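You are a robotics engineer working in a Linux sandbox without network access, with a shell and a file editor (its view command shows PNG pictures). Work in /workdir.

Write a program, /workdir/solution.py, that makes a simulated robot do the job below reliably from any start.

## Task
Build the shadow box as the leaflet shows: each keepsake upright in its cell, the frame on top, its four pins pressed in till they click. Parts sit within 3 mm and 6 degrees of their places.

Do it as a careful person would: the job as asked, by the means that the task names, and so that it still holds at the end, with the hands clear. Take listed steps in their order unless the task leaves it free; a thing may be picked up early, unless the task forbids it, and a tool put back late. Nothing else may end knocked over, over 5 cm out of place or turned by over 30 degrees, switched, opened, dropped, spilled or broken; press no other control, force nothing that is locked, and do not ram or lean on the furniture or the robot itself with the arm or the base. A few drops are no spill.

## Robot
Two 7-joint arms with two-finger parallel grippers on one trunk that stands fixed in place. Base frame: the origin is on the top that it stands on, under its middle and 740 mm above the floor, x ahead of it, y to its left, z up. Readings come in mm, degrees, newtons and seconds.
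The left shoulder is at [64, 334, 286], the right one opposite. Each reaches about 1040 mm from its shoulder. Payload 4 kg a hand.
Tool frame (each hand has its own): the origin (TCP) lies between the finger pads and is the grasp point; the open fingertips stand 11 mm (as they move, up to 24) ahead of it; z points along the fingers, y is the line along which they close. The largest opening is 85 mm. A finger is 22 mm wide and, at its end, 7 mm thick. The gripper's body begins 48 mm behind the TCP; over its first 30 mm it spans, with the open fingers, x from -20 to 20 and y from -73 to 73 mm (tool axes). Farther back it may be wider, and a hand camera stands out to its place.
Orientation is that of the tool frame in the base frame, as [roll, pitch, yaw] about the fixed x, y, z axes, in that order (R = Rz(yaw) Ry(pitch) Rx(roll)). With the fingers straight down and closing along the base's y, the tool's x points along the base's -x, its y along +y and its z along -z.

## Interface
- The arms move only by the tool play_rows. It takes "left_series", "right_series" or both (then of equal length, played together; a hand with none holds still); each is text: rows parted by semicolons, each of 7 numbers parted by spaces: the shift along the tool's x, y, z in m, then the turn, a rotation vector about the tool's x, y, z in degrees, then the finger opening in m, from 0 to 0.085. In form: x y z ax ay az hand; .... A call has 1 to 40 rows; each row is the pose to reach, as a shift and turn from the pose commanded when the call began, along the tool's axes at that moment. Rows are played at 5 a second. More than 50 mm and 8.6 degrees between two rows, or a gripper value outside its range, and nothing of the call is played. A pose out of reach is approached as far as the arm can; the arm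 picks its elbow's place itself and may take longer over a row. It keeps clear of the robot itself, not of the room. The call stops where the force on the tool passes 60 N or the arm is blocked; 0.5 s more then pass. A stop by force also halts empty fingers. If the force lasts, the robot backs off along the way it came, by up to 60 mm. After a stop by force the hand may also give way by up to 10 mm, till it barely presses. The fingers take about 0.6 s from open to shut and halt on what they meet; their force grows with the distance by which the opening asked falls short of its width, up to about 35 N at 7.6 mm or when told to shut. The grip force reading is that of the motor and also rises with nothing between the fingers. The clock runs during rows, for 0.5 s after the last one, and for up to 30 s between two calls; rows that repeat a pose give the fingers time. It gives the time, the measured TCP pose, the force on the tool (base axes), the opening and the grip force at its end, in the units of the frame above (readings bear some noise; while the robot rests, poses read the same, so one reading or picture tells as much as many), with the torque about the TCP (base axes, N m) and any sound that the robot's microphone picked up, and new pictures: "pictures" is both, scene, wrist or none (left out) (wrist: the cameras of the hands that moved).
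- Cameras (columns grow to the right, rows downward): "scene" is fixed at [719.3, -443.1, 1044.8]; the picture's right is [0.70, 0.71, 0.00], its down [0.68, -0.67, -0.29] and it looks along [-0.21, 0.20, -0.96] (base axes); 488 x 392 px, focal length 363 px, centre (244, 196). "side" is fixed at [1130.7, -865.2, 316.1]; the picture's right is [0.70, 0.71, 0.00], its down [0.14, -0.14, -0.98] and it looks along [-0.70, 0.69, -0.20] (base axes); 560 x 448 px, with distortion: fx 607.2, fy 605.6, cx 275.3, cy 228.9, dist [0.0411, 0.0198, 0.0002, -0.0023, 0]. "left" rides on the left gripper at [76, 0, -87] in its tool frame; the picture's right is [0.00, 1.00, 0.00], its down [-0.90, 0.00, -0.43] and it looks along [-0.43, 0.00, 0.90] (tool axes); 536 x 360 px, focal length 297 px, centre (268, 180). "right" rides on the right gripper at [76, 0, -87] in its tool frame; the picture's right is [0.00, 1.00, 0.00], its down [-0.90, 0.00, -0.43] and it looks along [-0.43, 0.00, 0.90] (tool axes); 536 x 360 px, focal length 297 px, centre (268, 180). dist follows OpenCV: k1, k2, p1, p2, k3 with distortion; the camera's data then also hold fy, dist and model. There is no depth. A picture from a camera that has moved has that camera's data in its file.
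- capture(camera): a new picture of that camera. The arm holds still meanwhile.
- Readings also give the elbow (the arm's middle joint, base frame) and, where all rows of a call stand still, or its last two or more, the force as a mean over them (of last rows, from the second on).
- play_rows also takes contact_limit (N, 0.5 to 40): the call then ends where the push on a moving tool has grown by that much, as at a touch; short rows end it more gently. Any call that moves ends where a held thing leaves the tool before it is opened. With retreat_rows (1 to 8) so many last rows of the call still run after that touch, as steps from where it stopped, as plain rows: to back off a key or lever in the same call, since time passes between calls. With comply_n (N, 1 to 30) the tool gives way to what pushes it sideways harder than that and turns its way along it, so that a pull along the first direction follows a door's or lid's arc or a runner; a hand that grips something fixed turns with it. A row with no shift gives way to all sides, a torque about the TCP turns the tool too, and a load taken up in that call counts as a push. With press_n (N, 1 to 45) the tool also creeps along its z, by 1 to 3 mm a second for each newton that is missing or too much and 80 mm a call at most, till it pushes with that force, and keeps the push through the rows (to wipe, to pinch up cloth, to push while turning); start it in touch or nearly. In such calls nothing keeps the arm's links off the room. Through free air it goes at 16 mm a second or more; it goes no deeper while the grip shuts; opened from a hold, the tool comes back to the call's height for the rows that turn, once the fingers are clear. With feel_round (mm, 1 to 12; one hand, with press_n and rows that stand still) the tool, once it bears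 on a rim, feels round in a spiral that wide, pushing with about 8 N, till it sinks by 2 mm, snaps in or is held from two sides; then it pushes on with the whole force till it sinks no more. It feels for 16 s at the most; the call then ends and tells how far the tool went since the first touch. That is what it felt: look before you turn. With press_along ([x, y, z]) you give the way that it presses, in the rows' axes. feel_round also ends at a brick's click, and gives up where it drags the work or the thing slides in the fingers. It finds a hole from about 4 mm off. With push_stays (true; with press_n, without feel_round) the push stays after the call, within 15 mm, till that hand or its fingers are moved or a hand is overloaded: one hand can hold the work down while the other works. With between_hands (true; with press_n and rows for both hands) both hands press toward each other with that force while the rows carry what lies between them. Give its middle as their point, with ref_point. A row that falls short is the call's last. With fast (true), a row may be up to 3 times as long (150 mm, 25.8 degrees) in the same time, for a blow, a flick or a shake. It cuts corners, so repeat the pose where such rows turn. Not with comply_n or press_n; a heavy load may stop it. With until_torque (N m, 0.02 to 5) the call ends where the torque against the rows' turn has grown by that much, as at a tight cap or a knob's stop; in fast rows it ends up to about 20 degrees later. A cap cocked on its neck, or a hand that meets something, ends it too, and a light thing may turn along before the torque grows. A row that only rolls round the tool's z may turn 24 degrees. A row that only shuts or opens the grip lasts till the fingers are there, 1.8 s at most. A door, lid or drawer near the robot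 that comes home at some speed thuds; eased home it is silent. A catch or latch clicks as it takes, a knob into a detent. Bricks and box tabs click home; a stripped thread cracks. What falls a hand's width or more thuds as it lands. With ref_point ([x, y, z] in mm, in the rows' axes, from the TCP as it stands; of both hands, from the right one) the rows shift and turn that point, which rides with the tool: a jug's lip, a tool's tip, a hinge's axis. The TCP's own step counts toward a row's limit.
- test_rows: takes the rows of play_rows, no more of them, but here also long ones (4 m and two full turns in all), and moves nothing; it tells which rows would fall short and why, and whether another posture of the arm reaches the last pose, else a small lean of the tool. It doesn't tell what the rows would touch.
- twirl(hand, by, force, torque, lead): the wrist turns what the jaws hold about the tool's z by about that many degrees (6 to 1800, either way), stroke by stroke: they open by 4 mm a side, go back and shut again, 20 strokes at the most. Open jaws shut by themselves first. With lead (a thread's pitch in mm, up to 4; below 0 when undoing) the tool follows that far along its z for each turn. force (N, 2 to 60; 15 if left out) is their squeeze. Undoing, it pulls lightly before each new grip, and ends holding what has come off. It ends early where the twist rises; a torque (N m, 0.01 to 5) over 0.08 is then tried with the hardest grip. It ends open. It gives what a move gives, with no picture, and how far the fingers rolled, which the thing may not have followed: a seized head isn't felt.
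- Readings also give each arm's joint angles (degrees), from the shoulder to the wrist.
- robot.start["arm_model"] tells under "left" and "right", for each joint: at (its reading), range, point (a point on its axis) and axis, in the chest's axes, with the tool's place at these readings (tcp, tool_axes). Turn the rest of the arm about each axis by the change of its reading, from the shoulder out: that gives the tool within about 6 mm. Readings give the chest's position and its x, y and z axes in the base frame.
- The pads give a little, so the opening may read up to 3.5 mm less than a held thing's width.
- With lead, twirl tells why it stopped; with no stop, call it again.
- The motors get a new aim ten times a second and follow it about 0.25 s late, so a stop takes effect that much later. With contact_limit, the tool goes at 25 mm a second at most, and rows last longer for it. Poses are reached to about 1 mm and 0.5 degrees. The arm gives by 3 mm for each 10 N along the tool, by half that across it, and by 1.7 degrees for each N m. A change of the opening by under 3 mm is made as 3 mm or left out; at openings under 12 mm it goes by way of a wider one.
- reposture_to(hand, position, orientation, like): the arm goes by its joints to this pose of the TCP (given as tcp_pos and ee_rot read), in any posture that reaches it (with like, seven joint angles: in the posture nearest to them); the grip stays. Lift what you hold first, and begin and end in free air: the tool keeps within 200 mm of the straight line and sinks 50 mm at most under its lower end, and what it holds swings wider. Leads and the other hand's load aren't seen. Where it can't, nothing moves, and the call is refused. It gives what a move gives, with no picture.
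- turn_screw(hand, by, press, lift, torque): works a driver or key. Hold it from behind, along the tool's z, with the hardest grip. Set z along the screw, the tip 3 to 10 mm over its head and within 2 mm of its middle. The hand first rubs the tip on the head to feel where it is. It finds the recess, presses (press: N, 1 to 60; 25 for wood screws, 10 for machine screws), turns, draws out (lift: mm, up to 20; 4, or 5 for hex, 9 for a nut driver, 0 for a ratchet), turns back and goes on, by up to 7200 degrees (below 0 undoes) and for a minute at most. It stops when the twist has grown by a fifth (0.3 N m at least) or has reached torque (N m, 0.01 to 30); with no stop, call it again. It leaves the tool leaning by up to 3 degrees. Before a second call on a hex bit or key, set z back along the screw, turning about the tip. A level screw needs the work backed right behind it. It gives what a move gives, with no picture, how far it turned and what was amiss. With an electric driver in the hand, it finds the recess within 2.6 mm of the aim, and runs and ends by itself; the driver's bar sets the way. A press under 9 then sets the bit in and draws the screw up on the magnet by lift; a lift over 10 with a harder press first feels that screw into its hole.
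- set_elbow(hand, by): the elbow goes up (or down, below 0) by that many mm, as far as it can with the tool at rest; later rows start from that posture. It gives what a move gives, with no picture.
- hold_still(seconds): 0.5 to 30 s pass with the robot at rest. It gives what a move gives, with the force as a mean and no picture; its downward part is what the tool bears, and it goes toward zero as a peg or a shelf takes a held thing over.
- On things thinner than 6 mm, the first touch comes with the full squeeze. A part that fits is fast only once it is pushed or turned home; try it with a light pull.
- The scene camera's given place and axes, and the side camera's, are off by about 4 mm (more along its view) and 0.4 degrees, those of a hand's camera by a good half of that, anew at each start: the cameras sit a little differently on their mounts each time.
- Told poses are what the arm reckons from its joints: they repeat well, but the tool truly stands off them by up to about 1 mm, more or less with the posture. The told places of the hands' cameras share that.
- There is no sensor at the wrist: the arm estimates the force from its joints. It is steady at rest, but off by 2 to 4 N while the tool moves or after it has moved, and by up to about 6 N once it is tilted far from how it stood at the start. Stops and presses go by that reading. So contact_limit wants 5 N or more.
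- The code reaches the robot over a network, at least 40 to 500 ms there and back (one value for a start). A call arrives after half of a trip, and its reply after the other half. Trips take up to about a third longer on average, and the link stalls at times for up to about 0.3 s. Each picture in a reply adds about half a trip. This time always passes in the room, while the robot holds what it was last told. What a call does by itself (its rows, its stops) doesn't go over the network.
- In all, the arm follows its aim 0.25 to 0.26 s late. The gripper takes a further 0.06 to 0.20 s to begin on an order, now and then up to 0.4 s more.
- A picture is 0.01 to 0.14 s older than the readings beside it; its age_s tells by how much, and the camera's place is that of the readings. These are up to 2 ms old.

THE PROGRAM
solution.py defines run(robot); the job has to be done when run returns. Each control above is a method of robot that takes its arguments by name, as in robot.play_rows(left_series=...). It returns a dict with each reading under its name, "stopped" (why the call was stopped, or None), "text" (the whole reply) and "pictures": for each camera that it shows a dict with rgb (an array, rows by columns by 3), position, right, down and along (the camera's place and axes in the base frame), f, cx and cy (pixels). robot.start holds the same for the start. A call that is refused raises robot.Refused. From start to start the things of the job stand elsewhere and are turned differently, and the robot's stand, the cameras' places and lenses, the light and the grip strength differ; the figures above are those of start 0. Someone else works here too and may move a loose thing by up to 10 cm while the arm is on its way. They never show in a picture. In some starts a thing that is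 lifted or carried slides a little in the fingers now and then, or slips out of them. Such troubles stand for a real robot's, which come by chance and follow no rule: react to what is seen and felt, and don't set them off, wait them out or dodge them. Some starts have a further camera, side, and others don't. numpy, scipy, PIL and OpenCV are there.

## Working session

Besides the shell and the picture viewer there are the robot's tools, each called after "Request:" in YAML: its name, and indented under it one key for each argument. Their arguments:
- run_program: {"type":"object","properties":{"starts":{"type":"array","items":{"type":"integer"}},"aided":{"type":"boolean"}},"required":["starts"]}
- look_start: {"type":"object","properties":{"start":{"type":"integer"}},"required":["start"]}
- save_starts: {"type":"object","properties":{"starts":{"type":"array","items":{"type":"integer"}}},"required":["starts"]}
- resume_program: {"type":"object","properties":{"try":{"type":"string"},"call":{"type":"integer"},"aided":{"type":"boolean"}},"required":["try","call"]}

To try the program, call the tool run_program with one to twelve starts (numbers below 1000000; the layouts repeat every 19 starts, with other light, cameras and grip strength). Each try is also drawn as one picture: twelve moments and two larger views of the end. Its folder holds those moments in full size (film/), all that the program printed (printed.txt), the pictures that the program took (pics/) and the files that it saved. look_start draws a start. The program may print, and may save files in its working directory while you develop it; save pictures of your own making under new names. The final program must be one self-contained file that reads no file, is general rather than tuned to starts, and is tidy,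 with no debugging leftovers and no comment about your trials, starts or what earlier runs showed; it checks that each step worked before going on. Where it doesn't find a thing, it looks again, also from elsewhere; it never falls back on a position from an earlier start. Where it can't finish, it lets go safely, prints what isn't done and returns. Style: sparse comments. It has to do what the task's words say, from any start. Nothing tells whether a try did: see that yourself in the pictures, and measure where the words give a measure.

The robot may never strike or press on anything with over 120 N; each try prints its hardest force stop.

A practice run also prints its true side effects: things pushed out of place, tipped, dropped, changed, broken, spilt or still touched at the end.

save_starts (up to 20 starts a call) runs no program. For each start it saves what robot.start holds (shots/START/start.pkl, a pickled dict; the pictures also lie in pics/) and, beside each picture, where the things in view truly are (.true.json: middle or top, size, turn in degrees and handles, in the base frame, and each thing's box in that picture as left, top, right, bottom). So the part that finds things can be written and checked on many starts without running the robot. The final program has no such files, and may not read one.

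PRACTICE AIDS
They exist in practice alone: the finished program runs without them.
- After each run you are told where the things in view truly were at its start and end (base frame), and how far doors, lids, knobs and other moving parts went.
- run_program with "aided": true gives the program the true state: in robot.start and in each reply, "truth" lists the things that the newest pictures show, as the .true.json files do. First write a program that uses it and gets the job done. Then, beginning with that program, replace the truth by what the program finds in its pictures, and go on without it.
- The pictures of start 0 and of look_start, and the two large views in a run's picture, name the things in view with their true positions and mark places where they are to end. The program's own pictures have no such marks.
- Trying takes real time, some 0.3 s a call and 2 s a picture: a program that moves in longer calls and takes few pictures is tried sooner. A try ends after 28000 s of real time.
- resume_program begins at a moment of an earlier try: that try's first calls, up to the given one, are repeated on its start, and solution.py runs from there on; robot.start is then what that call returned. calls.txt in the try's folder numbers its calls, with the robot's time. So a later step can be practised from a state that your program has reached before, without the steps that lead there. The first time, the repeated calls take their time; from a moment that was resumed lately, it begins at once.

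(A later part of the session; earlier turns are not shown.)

```bash
cd /workdir && wc -l src/*.py
```

```text
   122 src/a_geometry.py
   234 src/b_arm.py
   263 src/c_vision.py
   487 src/d_parts.py
   324 src/e_bench.py
   735 src/f_job.py
  2165 total
```

```bash
cd /workdir && cat src/d_parts.py
```

```text
# ---------------------------------------------------------------- the kit

RIM = 36.
FLOOR = 6.
HOLES = rectangle(186, 162)
GROOVE_X, GROOVE_Y = 29.5, 25.5
LONG, SHORT, RACK_TOP = 181, 157, 30.
SLOTS = [(LONG, shift(0, y)) for y in (GROOVE_Y, -GROOVE_Y)] + [(SHORT, shift(x) @ turn(z=90)) for x in (GROOVE_X, -GROOVE_X)]
PASSING = shift(540, -71, 229) @ turn(-38)
BENCH = (40, 960, -460, 160)
WALL = 32.
BOARD_TOP, BAR_TOP = 8., 31.
CELLS = [shift(x, y, FLOOR + 2.5 - RIM) for y in (51, 0, -51) for x in (-59, 0, 59)]
SHADE = np.float32([0.33, 0.31, 0.275])
Grasp = namedtuple("Grasp", "pose width cost")


class Part:
    """The tone falls across the outline, going outward; blocks hide what lies behind them.

    Between the fingers, the pose may be off by about give, or as far as one of the slides.
    """
    contrast, blocks, give, slides = 14., [], None, []

    def edge(self, deep, inner, outer):
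        return self.tone(inner) - self.tone(outer)

    def in_hand(self, view, held):
        def centred(fit):
            return abs((inv(view.tool) @ fit.pose @ inv(held))[1, 3]) < 4

        fit = Fit(self, [view], view.tool @ held, self.give)
        if not centred(fit):
            fit = Fit(self, [view], view.tool @ held, np.divide(self.give, 4), (3, 2, 2))
        for slide in self.slides if fit.share < 0.75 else ():
            other = Fit(self, [view], view.tool @ slide @ held, self.give)
            fit = other if other.count > 1.15 * fit.count and centred(other) else fit
        return fit


class Painted(Part):
    contrast, colour, probes, glare = 10., None, [], (0, 25, 55)

    def tone(self, rgb):
        return 60 * alike(rgb, self.colour, 1.3)

    def edge(self, deep, inner, outer):
        return norm(inner - outer, axis=-1) * np.minimum(1, 1.5 * alike(deep, self.colour, 1.5))

    def likeness(self, views, T):
        """How well the part's colours lie where this pose puts them, with or without glare on them."""
        scores = []
        for view, (paint, points) in product(views, self.probes):
            colours, seen = view.colours(apply(T, points))
            if seen.mean() > 0.3:
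                scores.append(alike(colours[seen], np.minimum(np.add.outer(self.glare, [paint]), 255), 1.5).mean(1))
        return np.mean(scores, 0).max() if scores else 0.


class Case(Part):
    """Origin in the middle of the rim's top."""
    rim = np.vstack([edges_of(rectangle(198, 174), 0, 4, 1, 3), edges_of(rectangle(174, 150), 0, 4, -1, 3)])
    holes = np.vstack([edges_of(disc(2.25, x, y, 12), 0, 9, -1) for x, y in HOLES])
    colour, floor = (198, 163, 110), (160, 133, 93)

    def outline(self, eye, reach):
        rim = self.rim[~facing(self.rim, eye) | (eye[2] > 1e3)]
        return np.vstack([rim, self.holes]) if reach < 4 else rim

    def tone(self, rgb):
        return rgb @ np.float32([1, 0, -0.35])

    def balance(self, views, T):
        """Factors on red, green and blue that give the rim its true colour."""
        points = apply(T, edges_of(rectangle(189, 165), 0, 4, 1, 12)[:, :3])
        colours = np.vstack([colours[seen] for colours, seen in (view.colours(points) for view in views)])
        return np.float32(self.colour / np.median(colours, 0))


class Divider(Part):
    """Origin in the middle of the top edge; shows is how much of its height can be seen."""

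    def __init__(self, length, shows=26.):
        self.length = length
        self.bodies = [np.vstack([prism(rectangle(length, 3), -shows, -2.5), lifted(rectangle(length - 5, 3), 0)])]

    def outline(self, eye, reach):
        return silhouette(self.bodies[0], eye, 4)

    def tone(self, rgb):
        return -np.minimum(rgb[..., 1], 120)

    def in_hand(self, view, held):
        """Its sides give the line that it lies in, the end of the dark run along that line its place."""
        slack, s = [.1, .7, .1, .1, .05, .4], np.arange(-30, 30, 0.25)
        line = Fit(self, [view], view.tool @ held, slack).pose
        green = sample(view.rgb[..., 1], view.project(apply(line, np.c_[s + self.length / 2, 0 * s, 0 * s - 2.5]))[None])[0]
        dark = np.median(green[:30])
        light = green[np.argmax(green > dark + 25):][:12].max()
        end = s[np.argmax(green > (dark + light) / 2)] if light > dark + 45 else 0
        return Fit(self, [view], line @ shift(end), slack, (2, 2))


class Stray(Part):
    """A divider outside its rack, on edge or on its side. Origin in the middle of the uppermost face."""
    contrast = 10.

    def __init__(self, length, on_edge):
        self.length, self.on_edge = length, on_edge
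        self.body = Divider(length, 25.5).bodies[0] if on_edge else prism(rectangle(length - 0.8, 25.2), -2.5, 0)
        self.levels = (26, 37, 48, 60) if on_edge else (3, 9, 15, 23, 31, 39)
        face = lifted(area_grid((-70, 71, -8, 9), 4).reshape(-1, 2), 0)
        self.face = apply(shift(z=-13) @ turn(90), face) if on_edge else face

    def tone(self, rgb):
        """Its wood is redder than the case's, in light and in shade."""
        return np.clip(400 * (rgb @ np.float32([1, -1.55, 0.55])) / (rgb[..., 0] + rgb[..., 1] + 10) - 12, 0, 40)

    def edge(self, deep, inner, outer):
        return norm(inner - outer, axis=-1) * np.clip((self.tone(deep) - self.tone(outer) / 2) / 12, 0, 1)

    def outline(self, eye, reach):
        edges = silhouette(self.body, eye, 1.5)
        ends = np.abs(edges[:, 3]) < 0.7
        return np.vstack([edges[ends], edges[~ends][::4]])

    def match(self, views, guess):
        """Level, unless a slope along its length suits the pictures clearly better."""
        level, sloped = (Fit(self, views, guess, [6, 6, z, .1, slope, 4], (6, 4, 3, 2, 2)) for z, slope in ((2, .1), (4, 2)))
        fit = sloped if sloped.count > 1.1 * level.count else level
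        tones = np.concatenate([self.tone(colours[seen]) for colours, seen in (v.colours(apply(fit.pose, self.face)) for v in views)])
        fit.score = min(fit.share, fit.count / 80 / len(views)) * tones.sum() / 40 / max(len(tones), 30) * (tilt_of(fit.pose) < 35)
        fit.part = self
        return fit

    def upright(self, views, T):
        """Its pose as a Divider. A long one has its notches in the top edge, a short one in the bottom edge."""
        def notched(T):
            x = GROOVE_X if self.length == LONG else GROOVE_Y
            marks = [(a * x + b, 0, -z) for a, b, z in product((1, -1), range(-4, 5), (2, 4, 6, 8))]
            return sum(view.colours(apply(T, marks))[0].std(0).sum() for view in views)

        ways = [T @ turn(z=a) @ shift(0, 13, -1.5) @ turn(-90) for a in (0, 180)]
        return T if self.on_edge else (max if self.length == LONG else min)(ways, key=notched)

    def pinches(self):
        """Grips by the edges, pressed a little onto what it lies on, that leave its middle free."""
        return [Grasp(turn(90) @ shift(x, -13, -3.8) @ pointing(yaw) @ shift(z=-fingertip(26)), 26, abs(x) / 20)
                for x, yaw in product((-55, 62, -self.length / 2 - 1, self.length / 2 + 1), (0, 180))]


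def strays_in(views, box, length):
    """Fits of loose dividers at separate places, the best first."""
    fits = [part.match(views, T) for part in (Stray(length, True), Stray(length, False))
            for z in part.levels for T in search(part, views, box, z, 2., range(0, 180, 2), 4)]
    fits.sort(key=lambda fit: -fit.score)
    return [fit for k, fit in enumerate(fits) if all(apart(fit.pose, other.pose) > 40 for other in fits[:k])]


class Rack(Part):
    """The four dividers as they come, side by side."""
    tone = Divider.tone

    def outline(self, eye, reach):
        return np.vstack([edges_of(rectangle(150, 7, 0, y), 0, 4) for y in (-49.5, -16.5, 16.5, 49.5)])


def standing_dividers(view, box):
    """Length and pose of each divider whose face shows in a slanted view."""
    strip, found, lines = Divider(140, 18), [], []
    for guess in search(strip, [view], box, RACK_TOP, 1.5, range(-90, 90, 2), 40):
        if any(abs(between(T, guess)[1]) < 7 and apart(T, guess) < 100 for T in lines):
            continue
        lines.append(guess)
        fit = max((Fit(strip, [view], guess @ shift(y=y), [1, 10, .1, .1, .1, 3]) for y in (-6, 0, 6)),
                  key=lambda f: f.count)
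        s = np.arange(-160, 160, 0.5)
        green = sample(view.rgb[..., 1], view.project(apply(fit.pose, np.c_[s, 0 * s, 0 * s - 5]))[None])[0]
        dark = np.uint8(green < np.median(green[np.abs(s) < 60]) + 25)
        runs = label(cv2.morphologyEx(dark[None], cv2.MORPH_CLOSE, np.ones((1, 21)))[0])[0]
        span = s[(runs == runs[len(s) // 2]) & (runs > 0)]
        for length in (LONG, SHORT):
            if fit.share > 0.6 and abs(len(span) / 2 - length) < 8:
                whole = Fit(Divider(length, 18), [view], fit.pose @ shift(span.mean()), [3, 2, .1, .1, .1, 1], (4, 2, 2))
                if whole.share > 0.7 and all(apart(whole.pose, T) > 10 for _, T in found):
                    found.append((length, whole.pose))
    return found


class Tile(Painted):
    """Origin in the middle of the plate's top, y toward the top of the keepsake.

    Each hold gives the way the jaws close (0 along x, 90 along y), the grip's middle in x and y,
    the keepsake's width there and the fingertips' height over the plate. The first is the firmest.
    Squeeze is how far under that width the jaws are sent; it is small for brittle keepsakes.
    """
    bodies = [prism(rectangle(54, 46), -2.5, 0)]
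    give, heel = [2, 2, 1.5, 3, 3, 3], 0.
    slides = [shift(x, 0, 18 + z) @ turn(y=a) @ shift(z=-18) for x, z, a in product((0, -5, 5), (0, 5), (0, -12, 12))]

    def __init__(self, name, colour, height, holds, shape, faces, squeeze=9.):
        self.name, self.colour, self.squeeze = name, colour, squeeze
        self.grasps = []
        for (rank, (way, x, y, width, tip)), flip, lean in product(enumerate(holds), (0, 180), range(-40, 41, 10)):
            over = max(tip, 1 + 8 * abs(np.sin(np.radians(lean))))
            G = (shift(x, y, over) @ pointing(90 + way + flip) @ shift(self.heel * np.sign(lean))
                 @ turn(y=lean) @ shift(z=-fingertip(width)))
            self.grasps.append(Grasp(G, width, rank + (lean / 20) ** 2))
        self.blocks = [prism(np.array(shape, float), 0, height)]
        self.probes = [(paint, lifted(inside(polygon), z)) for paint, z, polygon in faces]

    def outline(self, eye, reach):
        return silhouette(self.bodies[0], eye)

    def likest(self, views, poses):
        """The likeness and the pose that suits the keepsake's colours best, allowing for a small shift."""
        def likeness(T):
            return max(self.likeness(views, T @ shift(x, y)) for x, y in np.vstack([(0, 0), disc(1.7, sides=6)]))

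        return max(((likeness(T), T) for T in poses), key=lambda way: way[0])

    def both_ways(self, T):
        return [T, T @ turn(z=180)]

    def nearest(self, T, other):
        """Of the poses that look the same as T, the one nearest to the other."""
        return T

    def match(self, views, guess, slack):
        fit = Fit(self, views, guess, slack)
        fit.likeness, fit.pose = self.likest(views, self.both_ways(fit.pose))
        fit.score = fit.likeness * min(fit.share, fit.count / (30 * len(views)))
        return fit

    def spot(self, view, box, levels, size, slack):
        """Matches in the box, starting from level poses at the given heights."""
        guesses = [T for z in levels for T in search(self, [view], box, z, size, range(0, 180, 6), 2)]
        return [self.match([view], T @ turn(z=a), slack) for T in guesses for a in (0, 90)]

    def in_cell(self, view, cell):
        """Likeness and pose of the tile, flat on the cell's floor or leaning on one of its walls."""
        sides = [(turn(z=90 * k), 27 if k % 2 else 23) for k in range(4)]
        strips = [apply(cell @ R, [(x, y - half, 0) for x, y in product((-19, -16, -13, 13, 16, 19), (2.5, 3.5, 4.5))])
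                  for R, half in sides]
        colours = np.array([np.median(view.colours(strip)[0], 0) for strip in strips]) / SHADE
        bare = alike(colours, CASE.floor) - alike(colours, self.colour)
        R, half = sides[bare.argmax()]
        poses = [cell @ R @ shift(0, half + 1.5, 2 * half * np.sin(np.radians(a)) - 2.5) @ turn(a) @ shift(0, -half, 2.5) @ inv(R)
                 for a in (26, 34)] if bare.max() > 0.2 else [cell]
        likeness, T = self.likest([view], [way for T in poses for way in self.both_ways(T)])
        return likeness * (np.median(colours.sum(1)) < 2.2 * sum(self.colour)), T


class Compass(Tile):
    glare = (0, 25, 55, 100, 140)


class Spool(Tile):
    """It has no top, its wood looks much like the board, and the grip has to take in both of its thin flanges."""
    heel = 6.5

    def match(self, views, guess, slack):
        fit = super().match(views, guess, slack)
        fit.score **= 2
        return fit

    def nearest(self, T, other):
        return min(self.both_ways(T), key=lambda way: norm(between(other, way)[3:]))

    def in_cell(self, view, cell):
        """The bare floor passes for its wood, but not for its pale plate."""
        likeness, T = super().in_cell(view, cell)
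        plate = view.colours(apply(T, edges_of(rectangle(42, 34), 0, 4)[:, :3]))[0]
        return likeness * (np.mean(plate[:, 2] > 0.57 * plate[:, 0]) > 0.3), T


def fouling(cell, tool, opening):
    """How far the tool, in the case's axes, must rise for its fingers to clear the walls round the cell."""
    corners = apply(tool, finger_corners(opening))
    over_wall = corners[(np.abs(corners[:, :2] - cell[:2, 3]) > [27.2, 23.2]).any(1)]
    tops = np.where((np.abs(over_wall[:, :2]) > [86, 74]).any(1), 0, WALL - RIM)
    return max(0, (tops - over_wall[:, 2]).max() + 0.5)


def entry(cell, toward, height, tilt):
    """A tile with one corner dipped, shifted toward the cell's outer corner and so high over the dividers."""
    x, y = np.where(cell[:2, 3] < 0, -1, 1)
    corner = shift(27 * x, 23 * y, -2.5)
    return (at_height(cell, WALL - RIM + 2.5 + height) @ shift(x * toward, y * toward)
            @ corner @ turn(-y * tilt, x * tilt) @ inv(corner))


class Board(Part):
    """The board that the tiles come on, with the bar for the pins; origin in the middle of its top."""
    body = prism(rectangle(250, 284), -BOARD_TOP, 0)
    tone = Case.tone

    def outline(self, eye, reach):
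        return silhouette(self.body, eye, 6)


class Frame(Painted):
    """Origin in the middle of the top face. Under the rails, a lip of 3 mm fits into the case."""
    colour, give = (88, 50, 33), [2, 2, 1, 2, 2, 1]
    rails = [(0, 79, 198, 16), (0, -79, 198, 16), (91, 0, 16, 174), (-91, 0, 16, 174)]
    bodies = [prism(rectangle(width, height, x, y), -12, 0) for x, y, width, height in rails]
    holes = np.vstack([edges_of(disc(2.65, x, y, 12), 0, 9, -1) for x, y in HOLES])

    def __init__(self):
        self.grasps = [Grasp(turn(z=90 * k) @ shift(0, 91 if k % 2 else 79, -8) @ turn(z=flip) @ shift(-12)
                             @ pointing(0, 18) @ shift(z=-fingertip(16)), 16, k % 2)
                       for k, flip in product(range(4), (0, 180))]
        self.probes = [(self.colour, side) for side in np.array_split(edges_of(rectangle(183, 159), 0, 4)[:, :3], 8)]

    def outline(self, eye, reach):
        edges = silhouette(np.vstack(self.bodies), eye, 4)
        return np.vstack([edges, self.holes]) if reach < 4 else edges

    def match(self, view, guess, slack):
        """Level, unless a tilt suits the picture clearly better."""
        level = Fit(self, [view], levelled(guess, guess[2, 3]), np.multiply(slack, [1, 1, 1, .1, .1, 1]))
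        fit = max(level, Fit(self, [view], guess, slack), key=lambda f: f.count * (1.1 if f is level else 1))
        fit.score = fit.share * self.likeness([view], fit.pose) * min(1, fit.count / 80)
        return fit

    def near(self, view, guess):
        """The best match round a guess; the case's edges lie close beside the frame's."""
        fits = [self.match(view, guess @ shift(x, y), [3, 3, 2, 1.5, 1.5, 2]) for x, y in [(0, 0), *disc(5, sides=8)]]
        return max(fits, key=lambda f: f.score)

    def spot(self, view, box, levels):
        guesses = [T for z in levels for T in search(self, [view], box, z, 3., range(0, 180, 2))]
        return max((self.match(view, T, [6, 6, 3, 1, 1, 4]) for T in guesses), key=lambda f: f.score)


class Hole(Painted):
    """One of the frame's holes."""
    colour = Frame.colour

    def outline(self, eye, reach):
        return edges_of(disc(2.65), 0, 9, -1)


def lathed(*rings):
    return np.vstack([lifted(disc(radius, sides=20), z) for radius, z in rings])


class Pin(Part):
    """Origin under the middle of the head, z toward its dome. Of a standing pin only the head shows."""
    contrast, give = 5., [.7, .4, .5, 1, 2, .1]
    slides = [shift(0.8 * s, 0, 18 + 0.6 * s) @ turn(y=a) @ shift(z=-18) for s, a in product((0, -4, 4), (0, -12, 12))]
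    head = lathed((6.5, 0), (6.5, 9.5), (5.2, 11), (2.5, 12))
    shaft = lathed((1.9, 0), (1.9, -16), (1.3, -18), (0.5, -19))

    def __init__(self, standing):
        self.standing = standing
        self.bodies = [self.head] if standing else [self.head, self.shaft]

    def outline(self, eye, reach):
        head = silhouette(self.head, eye, 1.5)
        if self.standing:
            return head
        return np.vstack([beside(head, self.shaft, eye), beside(silhouette(self.shaft, eye, 0.8), self.head, eye)])

    def tone(self, rgb):
        return np.minimum(0.55 * rgb[..., 1] - rgb[..., 2], 18)

    def overlap(self, view, brass, T):
        """How well the pin at this pose covers the brass that shows round it."""
        drawn, near = np.zeros((2, *brass.shape), np.uint8)
        for body in self.bodies:
            cv2.fillConvexPoly(drawn, np.int32(16 * cv2.convexHull(np.float32(view.project(apply(T, body))))), 1, shift=4)
        cv2.fillConvexPoly(near, view.hull(T[:3, 3] + prism(disc(20), -6, 6)), 1)
        return (drawn & brass).sum() / max(((drawn & view.free) | (near & brass)).sum(), 1)


def heading_of(pin):
    return np.degrees(np.arctan2(-pin[1, 2], -pin[0, 2]))


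def lying(point, heading):
    """Pose of a pin with the middle of its head at the point and its tip toward the heading; x is up."""
    return flat(*point, heading) @ turn(y=-90) @ shift(z=-5.5)


def upended(point):
    return shift(*point) @ turn(180) @ shift(z=-5.5)


def pin_grasp(pin, place, lean, width, cost):
    """The fingertips just over a place on the ground, where the pin has this pose."""
    tips = raised(place, 0.4 + 8 * abs(np.sin(np.radians(lean))))
    return Grasp(inv(pin) @ tips @ pointing(0, lean) @ shift(z=-fingertip(width)), width, cost)


def grasps_round(pin, leans):
    return [pin_grasp(pin, turn(z=yaw), lean, 13, abs(lean) / 15) for yaw, lean in product(range(0, 360, 30), leans)]


def grasps_to_insert():
    """Of a lying pin, leaning toward its tip."""
    return [pin_grasp(lying((0, 0, 6.5), 0), shift(along), -22, 13, abs(along) / 3) for along in (0, -2, 2, 4)]


def grasps_to_shift(yaws):
    """Of a lying pin, at these yaws to it and square to it. A pin taken askew turns as the fingers shut."""
    pin, grasps = lying((0, 0, 6.5), 0), []
    for yaw, quarter in product([0, 25, -25, *yaws], range(0, 360, 90)):
        span = apply(turn(z=-yaw - quarter) @ pin, np.vstack(LYING.bodies))[:, 1]
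        width, askew = np.ptp(span), min(3, abs(wrap(yaw, 90)) / 8)
        for aside, lean in product((0, 3, -3, 6, -6) + (8, -8) * int(width < 24), range(-30, 31, 10)):
            place = turn(z=yaw + quarter) @ shift(aside, span.min() + width / 2)
            grasps.append(pin_grasp(pin, place, lean, width, (width - 13) / 6 + askew + abs(aside) / 4 + abs(lean) / 10))
    return grasps


def on_leaflet(point):
    return point[0] > 330 and point[1] > 70


def brass_in(view):
    brass = np.uint8(LYING.tone(view.rgb * view.gain) > 6)
    return cv2.morphologyEx(brass, cv2.MORPH_CLOSE, np.ones((3, 3))) & view.free


def pins_in(view, box, level, least):
    """Fits in the box that score at least so much, the best first; level gives the height of what is under a point."""
    brass = brass_in(view)
    depth = cv2.distanceTransform(brass, cv2.DIST_L2, 5)
    blobs, count = label(brass)
    found = []
    for row, column in maximum_position(cv2.GaussianBlur(depth, (0, 0), 1.5), blobs, range(1, count + 1)):
        uv = np.array([column, row])
        low, high = view.point_at(uv, level(view.point_at(uv, 12)) + 6.5), view.point_at(uv, BAR_TOP + 6)
        radius = depth[row, column] * apply(inv(view.pose), low)[2] / view.f
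        if not (2.8 < radius < 11 and box[0] < low[0] < box[1] and box[2] < low[1] < box[3]) or on_leaflet(low):
            continue
        guess = max((lying(low, heading) for heading in range(0, 360, 15)), key=lambda T: LYING.overlap(view, brass, T))
        ways, fits = [("lying", LYING, guess), ("upended", LYING, upended(low))], []
        if abs(level(high) - BAR_TOP) < 1:
            ways.append(("standing", STANDING, shift(*high[:2], BAR_TOP)))
        for stance, pin, T in ways:
            fit = Fit(pin, [view], T, [.3, 3, 3, 10, 1, .1] if stance == "lying" else [3, 3, .3, .1, .1, .1], (4, 3, 2, 2))
            fit.stance, fit.part = stance, pin
            fit.score = pin.overlap(view, brass, fit.pose) - 0.06 * (stance == "upended")
            fits.append(fit)
        found.append(max(fits, key=lambda f: f.score))
    return sorted((fit for fit in found if fit.score > least), key=lambda f: -f.score)


def star_point(k):
    a = np.radians(90 + 72 * k + np.array([-25, 0, 25]))
    return np.c_[np.cos(a), np.sin(a)] * [[8], [15], [8]]


WHITE, RED, BLACK = (185, 172, 158), (135, 32, 28), (22, 19, 17)
TILES = [
    Tile("lighthouse", (34, 48, 90), 19.5, [(0, 0, -8, 19, 1), (90, 0, -0.3, 39.5, 4)], [(-9.5, -20), (9.5, -20), (7.7, 10), (0, 19.5), (-7.7, 10)],
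         [(WHITE, 18.5, rectangle(8, 6, 0, -16.5)), (RED, 18, rectangle(8, 6, 0, -9.5)),
          (WHITE, 17.3, rectangle(8, 6, 0, -2.4)), (RED, 16.7, rectangle(8, 6, 0, 5)),
          (BLACK, 14, rectangle(5, 6, 0, 13))], squeeze=1.6),
    Tile("star", (84, 51, 94), 15.5, [(0, 0, 3, 28.5, 7), (90, 0, 1.4, 27.1, 7)], [star_point(k)[1] for k in range(5)],
         [((205, 160, 40), 15.5, star_point(k)) for k in range(5)], squeeze=2.2),
    Tile("boat", (31, 79, 72), 16.5, [(0, 0, -6, 25.6, 8), (90, -1.5, 0.4, 33.3, 8)], [(-9, -16.3), (9, -16.3), (12.8, -8), (-2.8, 17), (-12.8, -8)],
         [(WHITE, 16.5, [(-10, -8), (11, -8), (-2.8, 17)]), ((58, 35, 23), 16.5, rectangle(18, 8, 0, -12))]),
    Compass("compass", (31, 29, 26), 14.5, [(0, 0, 0, 26, 6), (90, 0, 2.5, 31, 3.5)], np.vstack([disc(13), rectangle(6, 5, 0, 15.5)]),
         [((205, 192, 165), 14.5, rectangle(4, 9, -6, 0)), ((205, 192, 165), 14.5, rectangle(4, 9, 6, 0)),
          ((150, 28, 24), 14.5, [(-2.8, 0.3), (2.8, 0.3), (0, 8)]), ((105, 63, 7), 10, rectangle(5, 5, 0, 15.7)),
          ((32, 40, 62), 14.5, [(2.8, -0.3), (-2.8, -0.3), (0, -8)])]),
    Tile("heart", (195, 103, 116), 16.5, [(0, 0, 3, 26, 8), (90, 0, -1, 26, 8)],
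         [(0, -14), (13, 2), (12, 9), (7, 12), (-7, 12), (-12, 9), (-13, 2)],
         [((165, 42, 38), 16.5, polygon) for polygon in (disc(3, 9, 8), disc(3, -9, 8), [(0, -14), (4, -8), (-4, -8)])]),
    Tile("bottle", (161, 122, 29), 18.5, [(0, 0, -4, 18, 1), (90, 0, -0.5, 39, 4)], [(-9, -20), (9, -20), (9, 4), (4.3, 19), (-4.3, 19), (-9, 4)],
         [((42, 76, 46), 17, rectangle(10, 20, 0, -8)), ((131, 88, 47), 13, rectangle(6, 4.5, 0, 16.5)),
          ((42, 76, 46), 17, rectangle(10, 5, 0, -16))]),
    Tile("house", (42, 73, 30), 17.5, [(0, 0, 1, 26, 8), (90, 0, 0.3, 30.7, 8)], [(-10, -15), (10, -15), (13, 3), (0, 15.7), (-13, 3)],
         [(RED, 17.5, [(-13, 3), (13, 3), (0, 15.7)]), (WHITE, 17.5, rectangle(20, 7, 0, -0.5)),
          ((40, 56, 106), 17.5, rectangle(5.5, 11, 0, -9.5))]),
    Tile("photo", (142, 59, 21), 15.5, [(90, 0, 0, 24, 7), (0, 0, 0, 38, 7)], rectangle(38, 24),
         [((50, 78, 40), 15.5, rectangle(34, 4, 0, -8.7)), ((85, 112, 140), 15.5, rectangle(18, 4.5, 7, 8)),
          ((58, 60, 66), 15.5, rectangle(22, 5, 0, -4.5))]),
    Spool("spool", (190, 172, 158), 21.5, [(0, 0, 0, 24, 1), (90, 0, 0, 24, 1)], disc(12),
          [((205, 172, 123), 21.5, disc(4.5, x, y)) for x, y in disc(7, sides=4)], squeeze=2.),
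]
CASE, BOARD, RACK, FRAME, HOLE, LYING, STANDING = Case(), Board(), Rack(), Frame(), Hole(), Pin(False), Pin(True)
```

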